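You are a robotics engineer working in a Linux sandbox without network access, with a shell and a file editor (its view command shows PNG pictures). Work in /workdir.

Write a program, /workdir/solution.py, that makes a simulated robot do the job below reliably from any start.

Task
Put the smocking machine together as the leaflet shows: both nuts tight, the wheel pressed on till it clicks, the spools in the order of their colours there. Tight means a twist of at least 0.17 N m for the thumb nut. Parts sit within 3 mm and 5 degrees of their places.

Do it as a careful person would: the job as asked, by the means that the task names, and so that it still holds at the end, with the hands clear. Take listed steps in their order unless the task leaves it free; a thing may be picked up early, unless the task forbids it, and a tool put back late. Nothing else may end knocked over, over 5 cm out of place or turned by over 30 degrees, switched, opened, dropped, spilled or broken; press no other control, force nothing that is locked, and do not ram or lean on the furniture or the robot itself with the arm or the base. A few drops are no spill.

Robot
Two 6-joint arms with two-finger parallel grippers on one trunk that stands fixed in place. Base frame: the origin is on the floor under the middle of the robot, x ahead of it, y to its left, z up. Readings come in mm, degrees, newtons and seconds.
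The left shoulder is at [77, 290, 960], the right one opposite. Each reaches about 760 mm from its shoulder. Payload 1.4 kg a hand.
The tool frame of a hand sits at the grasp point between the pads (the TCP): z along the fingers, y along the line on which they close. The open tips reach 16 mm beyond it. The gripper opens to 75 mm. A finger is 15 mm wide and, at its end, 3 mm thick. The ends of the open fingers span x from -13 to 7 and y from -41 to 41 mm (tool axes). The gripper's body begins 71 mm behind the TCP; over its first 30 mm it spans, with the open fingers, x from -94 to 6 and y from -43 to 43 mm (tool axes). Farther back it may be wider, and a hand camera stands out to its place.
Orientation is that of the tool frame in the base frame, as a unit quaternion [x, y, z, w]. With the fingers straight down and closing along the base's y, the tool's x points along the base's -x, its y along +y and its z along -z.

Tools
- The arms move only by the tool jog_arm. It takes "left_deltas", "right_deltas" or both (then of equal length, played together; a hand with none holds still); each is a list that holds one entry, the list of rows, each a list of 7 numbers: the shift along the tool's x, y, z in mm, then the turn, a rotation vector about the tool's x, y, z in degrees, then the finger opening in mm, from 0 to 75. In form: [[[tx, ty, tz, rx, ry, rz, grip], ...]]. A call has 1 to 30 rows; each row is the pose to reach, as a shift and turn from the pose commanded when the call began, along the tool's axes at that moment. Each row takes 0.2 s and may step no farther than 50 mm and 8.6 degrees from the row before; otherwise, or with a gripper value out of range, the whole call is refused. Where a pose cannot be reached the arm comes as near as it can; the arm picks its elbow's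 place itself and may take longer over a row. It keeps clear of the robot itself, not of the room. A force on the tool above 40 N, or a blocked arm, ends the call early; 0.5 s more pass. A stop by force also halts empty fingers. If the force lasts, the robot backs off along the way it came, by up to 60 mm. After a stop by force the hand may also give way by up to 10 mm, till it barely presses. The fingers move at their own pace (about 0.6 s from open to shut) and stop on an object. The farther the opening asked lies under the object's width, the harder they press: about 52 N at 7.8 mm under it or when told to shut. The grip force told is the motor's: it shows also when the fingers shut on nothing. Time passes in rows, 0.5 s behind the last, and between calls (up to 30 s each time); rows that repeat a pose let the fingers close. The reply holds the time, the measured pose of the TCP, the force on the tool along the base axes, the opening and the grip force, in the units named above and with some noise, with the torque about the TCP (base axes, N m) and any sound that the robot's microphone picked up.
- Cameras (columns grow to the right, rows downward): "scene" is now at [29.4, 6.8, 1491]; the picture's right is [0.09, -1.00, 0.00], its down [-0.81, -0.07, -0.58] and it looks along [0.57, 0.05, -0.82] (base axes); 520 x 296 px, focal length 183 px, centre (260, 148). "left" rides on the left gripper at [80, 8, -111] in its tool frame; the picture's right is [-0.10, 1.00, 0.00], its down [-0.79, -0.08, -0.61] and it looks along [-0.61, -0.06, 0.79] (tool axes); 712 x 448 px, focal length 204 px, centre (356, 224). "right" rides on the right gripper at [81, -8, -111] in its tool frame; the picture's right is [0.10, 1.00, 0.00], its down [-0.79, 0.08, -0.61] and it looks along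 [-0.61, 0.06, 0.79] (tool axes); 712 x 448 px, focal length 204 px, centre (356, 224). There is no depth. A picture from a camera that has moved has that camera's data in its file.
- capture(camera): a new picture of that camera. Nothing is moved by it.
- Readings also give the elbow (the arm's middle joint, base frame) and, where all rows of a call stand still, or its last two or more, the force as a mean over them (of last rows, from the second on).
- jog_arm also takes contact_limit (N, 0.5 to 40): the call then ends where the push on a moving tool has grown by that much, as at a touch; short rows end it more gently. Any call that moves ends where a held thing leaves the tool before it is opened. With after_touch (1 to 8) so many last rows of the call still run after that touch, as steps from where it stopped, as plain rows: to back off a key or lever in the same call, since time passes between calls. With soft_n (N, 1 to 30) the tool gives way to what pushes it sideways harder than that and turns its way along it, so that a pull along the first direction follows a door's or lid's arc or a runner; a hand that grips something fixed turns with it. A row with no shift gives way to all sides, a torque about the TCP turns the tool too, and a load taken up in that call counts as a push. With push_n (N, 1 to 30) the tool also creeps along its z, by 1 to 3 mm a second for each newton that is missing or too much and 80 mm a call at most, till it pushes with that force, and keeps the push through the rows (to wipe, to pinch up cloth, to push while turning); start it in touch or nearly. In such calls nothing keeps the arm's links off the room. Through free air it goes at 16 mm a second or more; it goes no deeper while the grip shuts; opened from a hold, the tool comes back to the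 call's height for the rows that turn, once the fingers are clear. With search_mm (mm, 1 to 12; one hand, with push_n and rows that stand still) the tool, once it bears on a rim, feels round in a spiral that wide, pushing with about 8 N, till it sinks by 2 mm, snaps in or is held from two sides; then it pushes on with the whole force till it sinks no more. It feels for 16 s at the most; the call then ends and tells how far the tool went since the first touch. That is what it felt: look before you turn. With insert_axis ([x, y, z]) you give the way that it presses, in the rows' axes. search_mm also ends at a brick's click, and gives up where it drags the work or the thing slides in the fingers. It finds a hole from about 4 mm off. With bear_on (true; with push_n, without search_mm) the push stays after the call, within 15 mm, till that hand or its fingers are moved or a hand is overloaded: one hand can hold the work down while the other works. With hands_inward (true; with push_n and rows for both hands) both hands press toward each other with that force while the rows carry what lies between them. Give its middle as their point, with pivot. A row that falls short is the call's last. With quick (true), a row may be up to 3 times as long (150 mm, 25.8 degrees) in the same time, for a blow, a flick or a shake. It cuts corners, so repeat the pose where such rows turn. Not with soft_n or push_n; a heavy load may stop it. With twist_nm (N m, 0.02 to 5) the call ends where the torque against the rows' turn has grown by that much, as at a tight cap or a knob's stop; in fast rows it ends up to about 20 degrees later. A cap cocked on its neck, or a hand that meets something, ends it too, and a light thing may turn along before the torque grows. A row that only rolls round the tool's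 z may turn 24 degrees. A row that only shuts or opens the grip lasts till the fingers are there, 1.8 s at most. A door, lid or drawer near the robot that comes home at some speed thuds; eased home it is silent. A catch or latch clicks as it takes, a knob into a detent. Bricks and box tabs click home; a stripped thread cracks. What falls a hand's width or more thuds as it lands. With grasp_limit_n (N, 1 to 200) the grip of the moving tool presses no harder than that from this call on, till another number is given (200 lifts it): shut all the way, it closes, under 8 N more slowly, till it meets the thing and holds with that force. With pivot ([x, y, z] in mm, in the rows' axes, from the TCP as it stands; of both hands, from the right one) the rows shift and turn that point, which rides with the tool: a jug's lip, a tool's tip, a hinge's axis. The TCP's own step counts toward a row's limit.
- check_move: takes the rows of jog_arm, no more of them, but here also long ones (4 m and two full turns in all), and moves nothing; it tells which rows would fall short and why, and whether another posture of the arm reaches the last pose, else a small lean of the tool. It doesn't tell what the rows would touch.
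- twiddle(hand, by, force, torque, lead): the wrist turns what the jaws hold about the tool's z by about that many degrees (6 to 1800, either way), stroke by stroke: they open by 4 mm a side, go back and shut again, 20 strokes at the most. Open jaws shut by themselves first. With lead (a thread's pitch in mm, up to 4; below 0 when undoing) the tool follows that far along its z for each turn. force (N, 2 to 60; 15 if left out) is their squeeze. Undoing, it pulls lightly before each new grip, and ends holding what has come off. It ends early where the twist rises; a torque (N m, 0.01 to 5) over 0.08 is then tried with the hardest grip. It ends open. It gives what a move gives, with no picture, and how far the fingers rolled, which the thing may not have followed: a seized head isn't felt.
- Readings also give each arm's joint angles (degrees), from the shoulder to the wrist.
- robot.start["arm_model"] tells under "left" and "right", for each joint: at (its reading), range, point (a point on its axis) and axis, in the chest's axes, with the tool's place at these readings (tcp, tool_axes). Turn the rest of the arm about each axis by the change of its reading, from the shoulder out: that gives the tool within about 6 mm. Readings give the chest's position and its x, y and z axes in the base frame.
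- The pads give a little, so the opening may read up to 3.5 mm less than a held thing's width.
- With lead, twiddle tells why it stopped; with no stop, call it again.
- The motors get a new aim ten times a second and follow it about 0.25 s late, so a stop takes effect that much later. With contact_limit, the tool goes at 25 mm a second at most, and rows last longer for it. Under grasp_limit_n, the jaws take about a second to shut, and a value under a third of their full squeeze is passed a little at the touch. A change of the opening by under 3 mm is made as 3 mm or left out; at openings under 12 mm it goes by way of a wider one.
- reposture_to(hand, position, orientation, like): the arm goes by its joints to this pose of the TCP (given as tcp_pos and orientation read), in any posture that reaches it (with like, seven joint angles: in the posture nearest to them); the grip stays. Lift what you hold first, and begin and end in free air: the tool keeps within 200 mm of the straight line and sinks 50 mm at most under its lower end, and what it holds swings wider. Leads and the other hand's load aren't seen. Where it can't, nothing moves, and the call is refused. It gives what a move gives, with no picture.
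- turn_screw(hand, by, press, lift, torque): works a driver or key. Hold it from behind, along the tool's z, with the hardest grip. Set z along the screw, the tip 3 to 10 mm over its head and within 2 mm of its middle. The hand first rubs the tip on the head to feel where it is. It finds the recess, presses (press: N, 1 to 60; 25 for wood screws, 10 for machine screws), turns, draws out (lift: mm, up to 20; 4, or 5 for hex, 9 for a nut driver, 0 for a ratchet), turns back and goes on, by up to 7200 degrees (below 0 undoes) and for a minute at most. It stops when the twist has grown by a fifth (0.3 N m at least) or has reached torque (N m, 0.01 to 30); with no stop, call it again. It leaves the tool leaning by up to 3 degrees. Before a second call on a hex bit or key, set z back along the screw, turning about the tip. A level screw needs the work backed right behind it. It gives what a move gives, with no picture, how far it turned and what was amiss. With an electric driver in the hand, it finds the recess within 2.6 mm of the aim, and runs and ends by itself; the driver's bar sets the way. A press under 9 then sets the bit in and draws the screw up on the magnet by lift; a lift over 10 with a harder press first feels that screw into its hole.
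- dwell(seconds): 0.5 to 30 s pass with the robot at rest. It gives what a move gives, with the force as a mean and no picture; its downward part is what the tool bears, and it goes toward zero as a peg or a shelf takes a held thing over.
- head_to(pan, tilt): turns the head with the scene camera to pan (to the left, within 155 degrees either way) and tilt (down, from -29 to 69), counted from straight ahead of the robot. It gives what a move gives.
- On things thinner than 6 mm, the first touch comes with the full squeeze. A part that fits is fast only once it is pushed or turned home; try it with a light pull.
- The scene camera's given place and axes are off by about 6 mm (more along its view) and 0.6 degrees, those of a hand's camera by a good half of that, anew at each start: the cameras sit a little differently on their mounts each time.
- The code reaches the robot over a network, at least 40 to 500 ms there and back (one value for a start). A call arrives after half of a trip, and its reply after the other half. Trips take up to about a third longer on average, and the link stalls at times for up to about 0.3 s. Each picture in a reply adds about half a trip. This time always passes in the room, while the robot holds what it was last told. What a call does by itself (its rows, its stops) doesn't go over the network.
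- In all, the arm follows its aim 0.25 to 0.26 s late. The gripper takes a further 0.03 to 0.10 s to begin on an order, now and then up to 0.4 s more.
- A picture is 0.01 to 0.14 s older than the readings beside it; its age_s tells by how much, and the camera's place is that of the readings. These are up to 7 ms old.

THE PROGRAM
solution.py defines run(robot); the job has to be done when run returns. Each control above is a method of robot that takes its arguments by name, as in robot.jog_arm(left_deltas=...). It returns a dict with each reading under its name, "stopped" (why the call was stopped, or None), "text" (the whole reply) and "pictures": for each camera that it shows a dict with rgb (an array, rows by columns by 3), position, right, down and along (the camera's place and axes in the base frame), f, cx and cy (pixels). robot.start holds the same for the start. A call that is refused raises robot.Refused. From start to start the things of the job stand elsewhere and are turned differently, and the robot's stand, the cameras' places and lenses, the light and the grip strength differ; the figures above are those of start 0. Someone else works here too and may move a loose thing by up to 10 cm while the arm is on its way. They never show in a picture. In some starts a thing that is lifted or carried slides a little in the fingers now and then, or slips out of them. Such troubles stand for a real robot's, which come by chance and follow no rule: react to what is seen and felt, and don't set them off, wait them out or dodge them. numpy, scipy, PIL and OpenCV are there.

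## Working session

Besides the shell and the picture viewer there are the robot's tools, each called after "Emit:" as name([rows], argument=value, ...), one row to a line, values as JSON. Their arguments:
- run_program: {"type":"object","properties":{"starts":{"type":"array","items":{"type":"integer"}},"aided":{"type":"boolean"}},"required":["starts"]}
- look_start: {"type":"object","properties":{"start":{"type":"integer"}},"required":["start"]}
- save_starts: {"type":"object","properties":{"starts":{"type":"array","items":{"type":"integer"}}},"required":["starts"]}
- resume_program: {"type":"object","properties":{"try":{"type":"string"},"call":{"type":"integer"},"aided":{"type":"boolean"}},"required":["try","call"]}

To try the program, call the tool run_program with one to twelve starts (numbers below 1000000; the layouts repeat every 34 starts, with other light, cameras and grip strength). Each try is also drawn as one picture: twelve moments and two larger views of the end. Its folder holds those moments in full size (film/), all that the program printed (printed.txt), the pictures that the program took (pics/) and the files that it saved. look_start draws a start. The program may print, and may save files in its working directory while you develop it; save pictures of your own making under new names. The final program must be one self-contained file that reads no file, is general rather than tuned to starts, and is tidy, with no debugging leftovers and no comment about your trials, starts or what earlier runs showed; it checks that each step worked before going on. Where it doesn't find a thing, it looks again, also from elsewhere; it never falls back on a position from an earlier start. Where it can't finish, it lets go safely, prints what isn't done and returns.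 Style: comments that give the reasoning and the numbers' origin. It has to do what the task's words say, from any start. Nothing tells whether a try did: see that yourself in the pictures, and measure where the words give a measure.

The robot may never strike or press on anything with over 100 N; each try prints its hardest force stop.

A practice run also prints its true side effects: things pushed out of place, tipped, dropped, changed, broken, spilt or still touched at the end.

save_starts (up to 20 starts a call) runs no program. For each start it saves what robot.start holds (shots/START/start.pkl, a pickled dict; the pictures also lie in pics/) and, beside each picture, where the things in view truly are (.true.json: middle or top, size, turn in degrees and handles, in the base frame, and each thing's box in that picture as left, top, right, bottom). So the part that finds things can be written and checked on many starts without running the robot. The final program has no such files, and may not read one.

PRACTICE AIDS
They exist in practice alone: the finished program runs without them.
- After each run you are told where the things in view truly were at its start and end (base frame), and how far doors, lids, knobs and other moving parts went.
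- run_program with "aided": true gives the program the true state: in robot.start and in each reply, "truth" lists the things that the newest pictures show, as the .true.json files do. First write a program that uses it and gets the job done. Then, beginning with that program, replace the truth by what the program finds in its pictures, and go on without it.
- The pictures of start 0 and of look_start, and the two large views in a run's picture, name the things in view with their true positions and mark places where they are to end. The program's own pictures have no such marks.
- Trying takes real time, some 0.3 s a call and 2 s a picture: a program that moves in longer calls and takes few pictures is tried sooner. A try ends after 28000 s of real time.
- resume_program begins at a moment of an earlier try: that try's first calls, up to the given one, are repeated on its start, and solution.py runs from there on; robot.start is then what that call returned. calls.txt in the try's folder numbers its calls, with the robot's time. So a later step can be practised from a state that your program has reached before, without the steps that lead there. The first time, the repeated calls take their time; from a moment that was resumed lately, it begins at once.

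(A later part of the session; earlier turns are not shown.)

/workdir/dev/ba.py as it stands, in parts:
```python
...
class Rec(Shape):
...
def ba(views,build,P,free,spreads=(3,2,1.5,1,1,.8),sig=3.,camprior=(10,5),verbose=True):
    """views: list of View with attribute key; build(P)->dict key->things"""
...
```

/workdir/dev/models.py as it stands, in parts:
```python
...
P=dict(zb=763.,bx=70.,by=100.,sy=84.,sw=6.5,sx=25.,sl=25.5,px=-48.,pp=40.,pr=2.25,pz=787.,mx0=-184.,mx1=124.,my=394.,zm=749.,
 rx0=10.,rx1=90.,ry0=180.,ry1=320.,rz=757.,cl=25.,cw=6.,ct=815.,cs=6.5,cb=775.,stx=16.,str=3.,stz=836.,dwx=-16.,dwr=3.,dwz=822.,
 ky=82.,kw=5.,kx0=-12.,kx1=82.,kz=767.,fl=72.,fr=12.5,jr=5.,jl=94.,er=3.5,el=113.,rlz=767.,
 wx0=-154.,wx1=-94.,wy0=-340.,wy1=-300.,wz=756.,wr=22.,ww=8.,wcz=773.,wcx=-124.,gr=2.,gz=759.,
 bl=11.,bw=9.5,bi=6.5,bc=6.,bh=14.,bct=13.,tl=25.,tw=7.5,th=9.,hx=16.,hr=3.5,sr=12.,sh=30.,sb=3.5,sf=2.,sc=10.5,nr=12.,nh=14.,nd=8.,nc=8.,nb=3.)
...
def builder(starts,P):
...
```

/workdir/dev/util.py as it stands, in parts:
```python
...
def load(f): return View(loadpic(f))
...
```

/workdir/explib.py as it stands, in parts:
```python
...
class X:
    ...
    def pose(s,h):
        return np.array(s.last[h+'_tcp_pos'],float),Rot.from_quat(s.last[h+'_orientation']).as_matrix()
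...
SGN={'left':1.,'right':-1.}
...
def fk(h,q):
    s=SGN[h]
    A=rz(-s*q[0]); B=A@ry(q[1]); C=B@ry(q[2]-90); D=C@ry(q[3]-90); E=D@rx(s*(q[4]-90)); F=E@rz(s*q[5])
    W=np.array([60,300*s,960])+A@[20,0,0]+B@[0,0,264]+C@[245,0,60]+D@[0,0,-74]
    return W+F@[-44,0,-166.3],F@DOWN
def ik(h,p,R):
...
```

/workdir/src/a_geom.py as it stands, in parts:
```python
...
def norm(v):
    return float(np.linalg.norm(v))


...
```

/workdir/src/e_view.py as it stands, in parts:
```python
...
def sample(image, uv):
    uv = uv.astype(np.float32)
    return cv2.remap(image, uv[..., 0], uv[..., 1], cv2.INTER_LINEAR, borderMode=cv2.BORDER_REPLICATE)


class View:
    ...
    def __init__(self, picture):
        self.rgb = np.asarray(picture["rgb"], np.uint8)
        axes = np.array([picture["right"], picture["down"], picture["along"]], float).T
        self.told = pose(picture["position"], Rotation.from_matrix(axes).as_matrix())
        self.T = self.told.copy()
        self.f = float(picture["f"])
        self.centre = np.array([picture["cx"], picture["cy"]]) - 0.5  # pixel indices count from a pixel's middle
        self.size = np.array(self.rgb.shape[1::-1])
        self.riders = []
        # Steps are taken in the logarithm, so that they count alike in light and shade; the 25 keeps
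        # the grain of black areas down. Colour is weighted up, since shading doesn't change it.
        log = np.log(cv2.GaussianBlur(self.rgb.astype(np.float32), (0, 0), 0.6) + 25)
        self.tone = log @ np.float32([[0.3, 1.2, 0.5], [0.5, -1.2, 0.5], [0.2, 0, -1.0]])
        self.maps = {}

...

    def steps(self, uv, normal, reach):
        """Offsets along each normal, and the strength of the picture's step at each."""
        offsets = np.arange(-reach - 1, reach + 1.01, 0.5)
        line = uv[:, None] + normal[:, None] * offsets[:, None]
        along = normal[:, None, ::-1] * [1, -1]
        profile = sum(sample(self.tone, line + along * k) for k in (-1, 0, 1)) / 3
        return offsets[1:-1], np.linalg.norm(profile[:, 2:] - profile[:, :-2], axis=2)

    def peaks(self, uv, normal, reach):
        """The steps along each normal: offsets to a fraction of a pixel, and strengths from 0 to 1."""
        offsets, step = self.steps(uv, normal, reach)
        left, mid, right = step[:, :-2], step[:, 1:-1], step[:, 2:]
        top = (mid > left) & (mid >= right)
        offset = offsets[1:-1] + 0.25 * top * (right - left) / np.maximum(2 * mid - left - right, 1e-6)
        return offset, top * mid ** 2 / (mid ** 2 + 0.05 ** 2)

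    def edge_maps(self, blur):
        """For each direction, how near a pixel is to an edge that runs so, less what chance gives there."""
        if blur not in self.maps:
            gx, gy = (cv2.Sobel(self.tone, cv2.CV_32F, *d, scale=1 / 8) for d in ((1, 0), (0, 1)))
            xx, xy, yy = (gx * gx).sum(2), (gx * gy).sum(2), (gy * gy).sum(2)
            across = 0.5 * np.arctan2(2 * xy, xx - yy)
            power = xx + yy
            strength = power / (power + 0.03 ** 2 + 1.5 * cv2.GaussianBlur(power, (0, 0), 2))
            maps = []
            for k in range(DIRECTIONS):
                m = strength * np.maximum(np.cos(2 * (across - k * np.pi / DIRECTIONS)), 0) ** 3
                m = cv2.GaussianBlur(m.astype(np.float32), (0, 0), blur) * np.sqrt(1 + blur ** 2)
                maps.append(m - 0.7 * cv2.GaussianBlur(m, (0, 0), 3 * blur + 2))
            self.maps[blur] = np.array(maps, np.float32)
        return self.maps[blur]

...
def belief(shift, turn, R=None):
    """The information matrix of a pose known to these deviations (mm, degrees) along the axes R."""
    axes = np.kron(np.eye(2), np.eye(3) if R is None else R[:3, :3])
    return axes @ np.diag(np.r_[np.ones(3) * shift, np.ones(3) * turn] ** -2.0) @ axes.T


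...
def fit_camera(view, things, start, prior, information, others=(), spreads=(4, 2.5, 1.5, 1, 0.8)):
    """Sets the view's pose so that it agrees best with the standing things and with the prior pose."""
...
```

```bash
cd /workdir; python3 - <<'E'
s=open('src/e_view.py').read()
a=s.index("    def steps(self"); b=s.index("    def edge_maps")
s=s[:a]+'''    def peaks(self, uv, normal, reach):
        """The picture's steps along each normal: offsets to a fraction of a pixel, and strengths from 0 to 1."""
        offsets = np.arange(-reach - 1, reach + 1.01, 0.5)
        line = uv[:, None] + normal[:, None] * offsets[:, None]
        along = normal[:, None, ::-1] * [1, -1]
        profile = sum(sample(self.plain, line + along * k) for k in (-1, 0, 1)) / 3
        step = np.linalg.norm(profile[:, 2:] - profile[:, :-2], axis=2)
        left, mid, right = step[:, :-2], step[:, 1:-1], step[:, 2:]
        top = (mid > left) & (mid >= right)
        offset = offsets[2:-2] + 0.25 * top * (right - left) / np.maximum(2 * mid - left - right, 1e-6)
        # A step is located in the plain values, where blur leaves it in place, but weighed against the
        # brightness round it, so that it counts alike in light and shade.
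        mid = mid / (profile[:, 2:-2, 0] + 25)
        return offset, top * mid ** 2 / (mid ** 2 + 0.05 ** 2)

'''+s[b:]
a=s.index("        # Steps are taken in the log"); b=s.index("        self.maps = {}")
s=s[:a]+'''        # Brightness and two colour differences, the latter weighted up since shading hardly changes them.
        # The 25 keeps the grain of black areas down.
        smooth = cv2.GaussianBlur(self.rgb.astype(np.float32), (0, 0), 0.6)
        mix = np.float32([[0.3, 1.2, 0.5], [0.5, -1.2, 0.5], [0.2, 0, -1.0]])
        self.plain, self.tone = smooth @ mix, np.log(smooth + 25) @ mix
'''+s[b:]
open('src/e_view.py','w').write(s)
E
cat > dev/t8.py <<'E'
from models import *
g=float(sys.argv[1])
V5,V7=pickle.load(open('/tmp/V57.pkl','rb')); P.update(pickle.load(open('dev/P.pkl','rb')))
build,extra=builder([5,7],P)
vs=[v for k,v in V5.items() if int(k[:3]) in (11,15,19,23,27,30,34,42,45,49,77,81,89,92,96,100,107,110)]+[v for k,v in V7.items() if int(k[:3]) in (11,29,50,148,155,158,162,165,185,188,191,195,198,201,205)]
for v in list(V5.values())+list(V7.values()):
    v.plain=cv2.GaussianBlur((110*(v.rgb/110.)**g).astype('f4'),(0,0),.6)@np.float32([[0.3, 1.2, 0.5], [0.5, -1.2, 0.5], [0.2, 0, -1.0]])
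free=[k for k in P if k not in ('bx','by','sh','pz') and not k.startswith('_')]
ba(vs,build,P,free+extra,spreads=(1.2,1,.8,.8),sig=1.0)
pickle.dump((P,V5,V7),open(f'/tmp/P{g}.pkl','wb'))
E
export OMP_NUM_THREADS=1; (python3 dev/t8.py 1 > /tmp/o1 & python3 dev/t8.py 1.8 >/tmp/o2; wait); cat /tmp/o1 /tmp/o2 | sed 's/_[0-9]*_[0-9]*[xyr]=[^ ]* *//g; s/([0-9.]*) //g'
```

```text
1.2 share 0.819 rms 0.425
1 share 0.809 rms 0.368
0.8 share 0.781 rms 0.321
0.8 share 0.781 rms 0.319
zb=764.81 sy=84.97 sw=6.18 sx=24.97 sl=25.36 px=-47.10 pp=40.04 pr=2.29 mx0=-185.12 mx1=124.48 my=394.99 zm=749.40 rx0=10.01 rx1=90.07 ry0=180.05 ry1=320.01 rz=760.74 cl=24.75 cw=5.86 ct=817.74 cs=6.40 cb=778.79 stx=16.49 str=2.84 stz=835.13 dwx=-16.43 dwr=2.58 dwz=825.70 ky=82.95 kw=5.11 kx0=-13.53 kx1=83.46 kz=766.97 fl=72.92 fr=12.65 jr=5.89 jl=94.00 er=3.76 el=112.45 rlz=766.67 wx0=-155.06 wx1=-95.23 wy0=-339.97 wy1=-299.97 wz=758.79 wr=21.82 ww=6.86 wcz=773.34 wcx=-123.71 gr=2.00 gz=761.25 bl=10.74 bw=9.36 bi=6.97 bc=5.79 bh=13.78 bct=13.91 tl=24.86 tw=7.22 th=8.67 hx=16.53 hr=3.33 sr=11.85 sb=3.24 sf=0.66 sc=11.05 nr=12.31 nh=13.33 nd=8.55 nc=4.51 nb=3.29 jd=98.99 
1.2 share 0.854 rms 0.464
1 share 0.854 rms 0.375
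0.8 share 0.827 rms 0.322
0.8 share 0.827 rms 0.319
zb=764.93 sy=84.96 sw=6.39 sx=24.93 sl=25.55 px=-47.14 pp=40.03 pr=2.37 mx0=-185.24 mx1=124.82 my=395.15 zm=749.25 rx0=10.05 rx1=90.01 ry0=180.14 ry1=319.95 rz=760.82 cl=24.75 cw=5.88 ct=817.80 cs=6.41 cb=778.80 stx=16.48 str=2.90 stz=835.06 dwx=-16.48 dwr=2.65 dwz=825.64 ky=82.95 kw=4.96 kx0=-13.56 kx1=83.48 kz=767.02 fl=72.90 fr=12.65 jr=5.92 jl=93.94 er=3.82 el=112.31 rlz=766.83 wx0=-155.03 wx1=-95.31 wy0=-340.00 wy1=-300.13 wz=758.88 wr=21.94 ww=6.89 wcz=773.29 wcx=-123.73 gr=1.88 gz=761.22 bl=10.89 bw=9.40 bi=7.03 bc=5.77 bh=13.98 bct=14.01 tl=24.85 tw=7.19 th=8.66 hx=16.53 hr=3.47 sr=11.76 sb=3.48 sf=0.57 sc=11.12 nr=12.33 nh=13.38 nd=8.53 nc=4.18 nb=3.48 jd=98.95 
```

```bash
cd /workdir; cat > dev/t9.py <<'E'
from models import *
from explib import ik,fk,SGN
from scipy.optimize import least_squares
P,V5,V7=pickle.load(open('/tmp/P1.8.pkl','rb'))
import e_view
def data(run,start,V):
    build,extra=builder([start],P); Rec.counts=[];Rec.i=0; W=build(P)[start]
    L=pickle.load(open(f'runs/{run}/log.pkl','rb')); D={'left':[],'right':[]}; last=None; prevq={}; sg={}
    vs=[v for k,v in sorted(V.items()) if not k.startswith('000')]
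    for tag,r in L:
        if tag in('jog','dwell'):
            last=r
            for h in D:
                q=np.delete(r[h+'_joint angles'],2)
                if h in prevq: sg[h]=np.clip(sg.get(h,0)+(q-prevq[h])/0.3,-1,1)
                prevq[h]=q
        if tag=='cap':
            for h,pc in r['pictures'].items():
                if h=='scene': continue
                v=[v for v in vs if np.allclose(v.told[:3,3],pc['position']) and v.hand==h][0]
                f=fit_camera(v,W,v.T,v.told,belief(10,5),spreads=(1.5,1,.8))
                T=pose(last[h+'_tcp_pos'],Rotation.from_quat(last[h+'_orientation']).as_matrix())
                D[h].append(dict(q=prevq[h],s=sg.get(h,np.zeros(6)),T=T,told=v.told,cam=v.T,I=f.information,share=f.share,F=last[h+'_mean force'] if h+'_mean force' in last else None))
    return D
D={(7,h):d for h,d in data('007_start7',7,V7).items()}; D.update({(5,h):d for h,d in data('006_start5',5,V5).items()})
pickle.dump(D,open('/tmp/D.pkl','wb'))
E
python3 dev/t9.py
cat > dev/t10.py <<'E'
from util import *
from explib import ik,fk,SGN,rz,ry,rx
from scipy.optimize import least_squares
D=pickle.load(open('/tmp/D.pkl','rb'))
def FK(h,q): return pose(*fk(h,q))
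def jac(h,q):
    T=FK(h,q); return np.array([gap(FK(h,q+e*.01),T)/.01 for e in np.eye(6)]).T
for (s,h),d in D.items():
    CAM=np.mean([inv(e['T'])@e['told'] for e in d],0); CAM[:3,:3]=Rotation.from_matrix(CAM[:3,:3]).as_matrix()
    print(s,h)
    for e in d:
        if e['share']<.6: continue
        q=ik(h,*(lambda T:(T[:3,3],T[:3,:3]))(e['told']@inv(CAM))); T=e['cam']@inv(CAM); qt=ik(h,T[:3,3],T[:3,:3])
        if qt is None: continue
        print(q.round(0),'dq',(qt-q).round(2),'s',e['s'].round(0).astype(int),'tcp',gap(T,e['told']@inv(CAM))[:3].round(1))
E
python3 dev/t10.py | sed 's/  */ /g; s/\. / /g'
```

```text
7 left
[-17 43 82 51 89 -18.] dq [ 0.13 -5.6 7.43 -5.76 0.78 -3 ] s [ 0 1 -1 -1 -1 1] tcp [-6.2 1.7 8.3]
[-17 43 83 50 89 -18.] dq [ 0.13 -5.55 7.41 -5.76 0.72 -2.98] s [ 1 1 0 -1 -1 0] tcp [-6.2 1.5 8 ]
[-17 43 83 50 89 -18.] dq [ 0.22 -5.53 7.38 -5.74 0.78 -3 ] s [ 0 1 0 -1 -1 1] tcp [-6 1.1 8 ]
[-17 43 82 50 89 -18.] dq [ 0.12 -5.59 7.51 -5.84 0.71 -2.97] s [ 1 1 -1 -1 -1 0] tcp [-6.3 1.6 8 ]
[-17 43 82 50 89 -18.] dq [ 0.18 -5.6 7.53 -5.85 0.69 -2.99] s [ 1 1 -1 -1 -1 1] tcp [-6.2 1.1 7.9]
[40 49 59 71 90 99.] dq [ 2.96 -2.58 3.54 -4.41 2.53 -0.48] s [ 1 1 -1 1 0 1] tcp [ -8.9 -15.7 3.8]
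[33 55 51 74 90 13.] dq [ 2.32 -5.64 9.08 -7.03 1.72 -1.09] s [-1 1 -1 1 1 -1] tcp [-8.7 -8.9 3 ]
[31 38 83 29 95 10.] dq [ 2.37 -4.08 6.45 -5.66 2.29 -1.79] s [-1 -1 1 -1 1 -1] tcp [-11.3 -7.9 6.5]
[19 48 59 59 95 18.] dq [ 1.87 -6.04 9.37 -7.03 1.95 -1.64] s [-1 1 -1 1 1 1] tcp [-8.3 -6.6 7 ]
[ 38 44 71 58 84 -41.] dq [ 1.68 -3.86 5.64 -5.07 1.85 -1.73] s [ 1 -1 1 -1 -1 -1] tcp [-4 -5.5 5.1]
[ 41 43 76 43 83 -18.] dq [ 1.81 -3.69 6.02 -5.52 2.07 -1.82] s [ 1 -1 1 -1 -1 1] tcp [-6.5 -4.6 3.6]
[ 26 32 100 39 94 25.] dq [ 2.53 -4 5 -4.51 1.92 -1.09] s [-1 -1 1 -1 1 1] tcp [-7.8 -7.5 5.4]
[ 20 31 107 33 89 -9.] dq [ 1.65 -4.31 5.27 -4.57 1.68 -1.7 ] s [-1 -1 1 -1 -1 -1] tcp [-5.3 -2.4 6.5]
7 right
[-18 13 97 70 90 -17.] dq [ 1.34 3.23 -2.85 2.65 0.11 0.26] s [-1 -1 1 -1 1 -1] tcp [ 3.7 5.8 -2.8]
[-18 13 97 70 90 -17.] dq [ 1.23 3.2 -2.87 2.66 0.05 0.25] s [ 0 0 0 -1 1 -1] tcp [ 3.6 5.4 -2.6]
[-18 13 97 70 90 -17.] dq [ 1.34 3.11 -2.79 2.59 0.15 0.22] s [-1 0 0 -1 1 -1] tcp [ 3.7 5.6 -2.5]
[-18 13 97 70 90 -17.] dq [ 1.2 3.22 -2.81 2.61 0.07 0.24] s [ 0 0 0 -1 1 -1] tcp [ 3.5 5.2 -2.9]
[-18 13 97 70 90 -18.] dq [ 1.44 3.14 -2.7 2.61 0.16 0.28] s [-1 0 0 -1 0 -1] tcp [ 3.4 6.3 -2.9]
[25 30 96 39 91 4.] dq [-0.06 4.09 -5.43 4.62 0.88 -1.54] s [ 1 1 1 -1 1 1] tcp [ 5.5 -2.1 -5.1]
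[24 32 93 40 91 4.] dq [ 0 4.16 -5.64 4.79 0.94 -1.44] s [-1 1 -1 0 1 1] tcp [ 5.2 -1.9 -5.4]
[25 30 97 39 91 4.] dq [-0.34 4.19 -5.25 4.47 0.88 -1.55] s [ 1 -1 1 -1 1 1] tcp [ 5.8 -4.1 -6.3]
[26 31 94 39 91 5.] dq [-0.47 4.15 -5.46 4.59 0.85 -1.66] s [ 1 1 -1 0 1 1] tcp [ 6.7 -4.7 -5.9]
[24 30 96 39 91 4.] dq [-0.02 4.23 -5.36 4.53 0.96 -1.44] s [-1 -1 1 0 1 -1] tcp [ 5.1 -2.1 -6.4]
[25 30 94 41 91 4.] dq [-0.32 4.28 -5.39 4.53 0.94 -1.5 ] s [ 1 -1 -1 1 1 -1] tcp [ 6 -4.1 -6.6]
[25 30 96 39 91 4.] dq [-0.33 4.08 -5.38 4.58 0.91 -1.57] s [ 1 1 1 -1 1 -1] tcp [ 6.1 -4 -5.4]
[25 30 95 39 91 4.] dq [-0.36 4.1 -5.35 4.55 0.85 -1.55] s [ 1 1 -1 1 1 -1] tcp [ 6.1 -4 -5.7]
[25 31 95 40 92 5.] dq [-0.17 4.22 -5.35 4.53 1.03 -1.47] s [-1 -1 1 -1 -1 0] tcp [ 5.4 -3.3 -6.4]
[25 31 95 40 91 4.] dq [-0.4 4.24 -5.38 4.57 0.86 -1.55] s [ 1 -1 1 -1 1 0] tcp [ 5.9 -4.5 -6.4]
[25 30 95 39 91 4.] dq [-0.07 4.12 -5.44 4.59 1.05 -1.54] s [-1 1 -1 1 -1 0] tcp [ 5.7 -2.6 -5.5]
[25 30 95 39 91 4.] dq [-0.17 4.13 -5.43 4.59 0.86 -1.56] s [-1 1 -1 1 1 1] tcp [ 5.7 -2.7 -5.6]
[25 30 95 40 92 5.] dq [-0.13 4.13 -5.37 4.55 1.04 -1.49] s [-1 1 0 1 -1 -1] tcp [ 5.6 -3 -5.7]
[26 46 67 66 90 25.] dq [-0.56 4.85 -7.27 5.25 1.16 -1.59] s [ 1 1 -1 1 -1 1] tcp [ 7.5 -6 -4.3]
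[ 28 39 86 12 103 14.] dq [-0.62 4.32 -6.61 5.65 0.44 -1.98] s [ 1 1 -1 -1 1 -1] tcp [ 8.9 -5.2 -10.6]
[ 17 27 98 48 84 -42.] dq [ 0.64 3.8 -4.52 4.04 1.32 -0.69] s [-1 -1 1 1 -1 -1] tcp [ 2.6 0.7 -4.8]
[ 8 31 96 49 71 -81.] dq [ 1.14 3.56 -4.85 4.42 1.47 -0.24] s [-1 1 -1 1 -1 -1] tcp [ 1.9 3.8 -4 ]
[33 44 71 64 90 63.] dq [-0.88 4.09 -5.68 4.24 1.27 -1.96] s [ 1 1 -1 1 1 1] tcp [ 8.1 -8 -6.4]
[ 4 -1 138 19 71 -36.] dq [ 1.39 4.22 -3.38 2.21 1.5 0.01] s [-1 -1 1 -1 -1 -1] tcp [ 4.1 3.1 -7.2]
[ 4 12 110 55 60 -84.] dq [ 1.32 2.86 -2.92 2.45 1.46 0.34] s [ 0 1 -1 1 -1 -1] tcp [ 1.4 3.4 -4.1]
[ 4 12 110 55 60 -84.] dq [ 1.34 2.87 -2.94 2.46 1.47 0.36] s [ 0 1 -1 1 -1 -1] tcp [ 1.3 3.5 -4 ]
[ 4 12 110 55 60 -84.] dq [ 1.34 2.9 -2.96 2.46 1.48 0.35] s [ 0 1 -1 1 -1 -1] tcp [ 1.4 3.5 -4.1]
[ 4 12 110 55 60 -84.] dq [ 1.35 2.93 -3 2.49 1.47 0.36] s [ 0 1 -1 1 -1 -1] tcp [ 1.5 3.6 -4.1]
5 left
[-18 13 97 70 90 -17.] dq [ 0.3 -2.84 4.26 -5.2 -0.76 -5.48] s [0 0 0 0 0 0] tcp [ 3.6 1.4 -6.1]
[ 7 28 91 61 90 7.] dq [ 1.1 -1.95 3.77 -5.59 -0.58 -4.87] s [ 1 1 -1 -1 -1 1] tcp [ 4.6 -5.3 -6 ]
[ 6 47 60 63 90 6.] dq [ 0.92 -2.45 4.96 -6.02 -0.54 -5.13] s [-1 1 -1 1 0 -1] tcp [ 5.4 -5.8 -2.5]
[-10 37 79 46 87 -9.] dq [ 0.39 -2.13 4.03 -5.31 -0.28 -5.41] s [-1 -1 1 -1 -1 -1] tcp [5.3 1 0.2]
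[ 19 38 76 65 90 -61.] dq [ 1.95 -3.13 6.08 -6.65 -0.77 -4.01] s [ 1 1 -1 1 1 -1] tcp [ -0.1 -15.9 -5.1]
[ 17 32 85 54 73 -61.] dq [ 2.29 -3 5.24 -6.49 0.01 -3.66] s [-1 -1 1 -1 -1 -1] tcp [ 0.5 -16.7 -0.5]
[-12 34 89 57 71 -92.] dq [ 0.79 -4.41 7.48 -7.18 -0.67 -4.89] s [-1 1 1 1 -1 -1] tcp [ 0.6 -7.9 -0.7]
[-15 34 95 51 89 -15.] dq [ 0.6 -2.27 4.6 -6.04 -0.87 -5.48] s [-1 1 1 -1 1 1] tcp [ 4.2 -1.2 -5.8]
[-20 43 90 39 87 -19.] dq [ 0.2 -2.03 4.33 -5.78 -0.48 -5.58] s [-1 1 -1 -1 -1 -1] tcp [ 3.9 2.6 -2.3]
[-27 22 127 9 80 -25.] dq [ 0.29 -1.99 3.34 -5.04 -0.35 -5.43] s [-1 -1 1 -1 -1 -1] tcp [3.5 2.8 3.3]
[ 2 11 132 37 89 1.] dq [ 1.63 -1.59 2.9 -5.18 -0.78 -4.41] s [ 1 -1 1 1 1 1] tcp [ 5.2 -5.5 -5.6]
5 right
[-17 12 98 70 90 -17.] dq [-0.63 -0.44 0.1 -1.22 -1.12 -2.8 ] s [-1 -1 1 -1 1 -1] tcp [ 4.4 -3.4 0.5]
[35 48 66 66 90 14.] dq [ 0.21 -0.04 0.07 -1.1 0.13 -2.26] s [ 1 1 -1 -1 -1 1] tcp [ 3.5 1.8 -0.7]
[36 60 50 60 92 15.] dq [-0.18 0.19 -0.34 -0.58 0.05 -2.52] s [ 1 1 -1 -1 1 1] tcp [ 4.7 -1.1 -0.1]
[ 43 53 64 62 90 -37.] dq [ 0.41 -0.04 0.71 -1.54 0.36 -1.7 ] s [ 1 -1 1 1 -1 -1] tcp [ 2.1 3.4 -3 ]
[15 35 95 51 91 14.] dq [-0.21 -0.43 0.32 -1.16 -0.1 -2.52] s [-1 -1 1 -1 0 1] tcp [ 4.2 -1.9 0.7]
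[12 52 65 62 91 12.] dq [-0.17 -0.45 0.36 -1.35 -0.23 -2.5 ] s [-1 1 -1 1 0 -1] tcp [ 4.9 -1.5 1.1]
[-3 49 72 60 91 -3.] dq [-0.33 -0.18 0.04 -1.09 -0.63 -2.49] s [-1 -1 1 -1 0 -1] tcp [ 4.7 -2.8 0.2]
[ -2 30 107 43 81 -82.] dq [ 0.37 -1.51 1.62 -1.64 -0.75 -1.95] s [ 1 -1 1 -1 -1 -1] tcp [1.9 4.3 2.8]
[-13 30 106 45 61 -93.] dq [ 0.08 -1.89 1.79 -1.7 -1.03 -2.12] s [-1 1 -1 1 -1 -1] tcp [2.6 3.1 5.6]
[-14 38 89 53 89 -14.] dq [-0.16 -0.61 0.32 -1.31 -1.14 -2.61] s [-1 1 -1 1 1 1] tcp [ 5.4 -1 1.7]
[-17 19 126 26 87 -17.] dq [-0.28 -0.74 0.28 -0.93 -1.07 -2.54] s [-1 -1 1 -1 -1 -1] tcp [ 4.4 -1.6 2.5]
[-20 8 132 31 87 -19.] dq [-0.3 -0.69 0.12 -0.85 -1.12 -2.58] s [-1 -1 1 1 -1 -1] tcp [ 4.8 -1.7 2.4]
[ -5 -14 152 39 81 -74.] dq [ 0.45 -2.25 0.72 -0.33 -0.79 -1.65] s [ 1 -1 1 1 -1 -1] tcp [3.3 3.1 2.9]
[ 8 -21 158 29 82 -31.] dq [ 0.38 -1.61 0.17 -0.32 -0.44 -1.78] s [ 1 1 1 -1 1 -1] tcp [4.6 1.8 3.3]
[ 21 -5 138 23 82 -19.] dq [ 0.47 -1.31 0.27 -0.4 0.12 -2.03] s [ 1 1 -1 -1 0 1] tcp [2.3 1.4 4.9]
[ 42 2 133 20 91 1.] dq [ 0.64 -0.6 0.08 -0.41 0.38 -2.32] s [ 1 1 -1 -1 1 1] tcp [1.3 2 3.1]
```

```bash
cd /workdir; ls; ls src dev runs; cat explib.py; cat solution.py
```

```text
__pycache__
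dev
explib.py
kin.py
pics
runs
shots
solution.py
src
start0
tab.py
v.py
dev:
P.pkl
ba.py
models.py
t1.py
t10.py
t2.py
t3.py
t4.py
t5.py
t6.py
t7.py
t8.py
t9.py
util.py

runs:
002_start1
004_start0
005_start0
006_start5
007_start7

src:
a_geom.py
c_shape.py
e_view.py
import numpy as np, pickle, time
from scipy.spatial.transform import Rotation as Rot
DOWN=np.diag([-1.,1,-1])
def rz(d): return Rot.from_euler('z',d,degrees=True).as_matrix()
def ry(d): return Rot.from_euler('y',d,degrees=True).as_matrix()
def rx(d): return Rot.from_euler('x',d,degrees=True).as_matrix()
class X:
    def __init__(s,robot):
        s.r=robot; s.last=robot.start; s.grip={'left':75.,'right':75.}; s.log=[]
        s.cmd={h:s.pose(h) for h in ('left','right')}
    def pose(s,h):
        return np.array(s.last[h+'_tcp_pos'],float),Rot.from_quat(s.last[h+'_orientation']).as_matrix()
    def take(s,r,tag=''):
        s.last={**s.last,**r}
        s.log.append((tag,r))
        return r
    def go(s,h,p,R,grip=None,step=45,astep=8,**kw):
        p=np.array(p,float)
        if grip is not None: s.grip[h]=grip
        while True:
            p0,R0=s.cmd[h]
            d=R0.T@(p-p0); w=Rot.from_matrix(R0.T@R).as_rotvec(degrees=True)
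            n=int(max(1,np.ceil(np.linalg.norm(d)/step),np.ceil(np.linalg.norm(w)/astep)))
            m=min(n,28)
            rows=[[*(d*k/n),*(w*k/n),s.grip[h]] for k in range(1,m+1)]
            rows=[[float(v) for v in r] for r in rows]
            rows+= [rows[-1]]*2
            r=s.take(s.r.jog_arm(**{h+'_deltas':[rows]},**kw),'jog')
            s.cmd[h]=(p0+R0@d*m/n,R0@Rot.from_rotvec(w*m/n,degrees=True).as_matrix())
            if r['stopped']: print('STOP',r['stopped']); s.cmd[h]=s.pose(h); return r
            if m==n: break
        q,Q=s.pose(h)
        print(h,'cmd',p.round(1),'err',(q-p).round(1),Rot.from_matrix(Q@R.T).as_rotvec(degrees=True).round(2),'F',r[h+'_force'],'J',r[h+'_joint angles'],'pics',list(r.get('pictures',{})))
        return r
    def cap(s,c):
        return s.take(s.r.capture(camera=c),'cap')
    def camgo(s,h,cam,at,yaw=None,**kw):
        # camera at cam looking at 'at'
        cam=np.array(cam,float); v=np.array(at,float)-cam
        az=np.degrees(np.arctan2(v[1],v[0])) if yaw is None else yaw
        el=np.degrees(np.arctan2(-v[2],np.hypot(v[0],v[1])))
        R=rz(az)@ry(el-kw.pop('el0',62))@DOWN
        return s.go(h,cam-R@np.array([80,0,-111.]),R,**kw)
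    def save(s):
        pickle.dump(s.log,open('log.pkl','wb'))
SGN={'left':1.,'right':-1.}
LIM=np.array([[-148,173],[-88,118],[2,175],[-88,88],[2,178],[-118,118.]])
def fk(h,q):
    s=SGN[h]
    A=rz(-s*q[0]); B=A@ry(q[1]); C=B@ry(q[2]-90); D=C@ry(q[3]-90); E=D@rx(s*(q[4]-90)); F=E@rz(s*q[5])
    W=np.array([60,300*s,960])+A@[20,0,0]+B@[0,0,264]+C@[245,0,60]+D@[0,0,-74]
    return W+F@[-44,0,-166.3],F@DOWN
def ik(h,p,R):
    s=SGN[h]; F=R@DOWN
    W=np.array(p,float)-F@[-44,0,-166.3]-[60,300*s,960]
    a=np.degrees(np.arctan2(W[1],W[0])); G=rz(-a)@F
    pit,x6,z7=Rot.from_matrix(G).as_euler('YXZ',degrees=True)
    v=np.array([np.hypot(W[0],W[1])-20,0,W[2]])-ry(pit)@[0,0,-74]
    d=np.hypot(v[0],v[2]); L1,L2=264,np.hypot(245,60)
    c=(d*d-L1*L1-L2*L2)/(2*L1*L2)
    if abs(c)>1: return None
    e=np.arccos(c)
    q2=np.degrees(np.arctan2(v[0],v[2])-np.arctan2(L2*np.sin(e),L1+L2*np.cos(e)))
    q3=np.degrees(e)+np.degrees(np.arctan2(60,245))
    return np.array([-s*a,q2,q3,pit-q2-q3+180,90+s*x6,s*z7])
def margin(h,p,R):
    q=ik(h,p,R)
    if q is None: return -99
    return min((q-LIM[:,0]).min(),(LIM[:,1]-q).min(),q[2]-25)
def shot(x,h,p,az,t,roll=0,cap=True):
    R=rz(az)@ry(-t)@rz(roll)@DOWN
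    m=margin(h,p,R)
    if m<0: print('unreachable',p,az,t,m); return
    x.go(h,p,R); x.take(x.r.dwell(seconds=0.5),'dwell')
    if cap: x.cap(h)
import sys; sys.path.insert(0,'/workdir')
from explib import *
def run(robot):
    x=X(robot)
    S=lambda *a,**k: shot(x,*a,**k)
    def logc(h): x.log.append(('cmd',(h,x.cmd[h])))
    # start 7: base (460,-100)
    S('left',[330,400,950],0,0,cap=False); S('right',[330,-400,950],0,0,cap=False)
    for h,p in (('left',[450,430,820]),('right',[520,-560,830])):
        S(h,p,0,5,cap=False)
        for w in (75,56,38,20,0):
            x.go(h,*x.cmd[h],grip=w); x.take(robot.dwell(seconds=0.6),'dwell'); x.cap(h)
        x.grip[h]=75
    S('left',[330,400,950],0,0,cap=False)
    # small steps
    h='right'; p0=np.array([430,-130,850.]); R=rz(20)@ry(-15)@DOWN
    x.go(h,p0+[0,0,60],R); x.go(h,p0,R); logc(h); x.cap(h)
    for ax in np.eye(3):
        for d in (2,4,6,8,10,8,6,4,2,0,-2,-4,-6,0):
            x.go(h,p0+ax*d,R); logc(h)
            if d in (10,-6): x.take(robot.dwell(seconds=1),'dwell'); x.cap(h)
    for ax in (rx,ry,rz):
        for d in (8,0,-8,0):
            x.go(h,p0,ax(d)@R); logc(h)
            if d==0: x.take(robot.dwell(seconds=.6),'dwell'); x.cap(h)
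    for p,a,t in (([430,-100,860],0,0),([500,-100,860],0,30),([560,-60,870],10,45),([420,-200,860],60,10),([450,-230,840],90,20),([400,-30,860],-30,0),([350,-250,850],45,30)):
        S(h,p,a,t)
    # the left hand seen by the right camera
    S('right',[380,-230,900],90,30,cap=False)
    for a,t in ((0,0),(-45,0),(-90,0),(60,0)):
        S('left',[400,-40,870],a,t); x.cap('right')
    S('right',[330,-400,950],0,0,cap=False)
    for p,a,t in (([430,50,860],-20,0),([500,50,860],-20,30),([520,140,880],0,15),([420,30,860],-80,10),([420,-20,850],-60,20),([400,130,820],0,10),([400,180,800],-30,10)):
        S('left',p,a,t)
    S('left',[330,400,950],0,0,cap=False)
    x.save()
```

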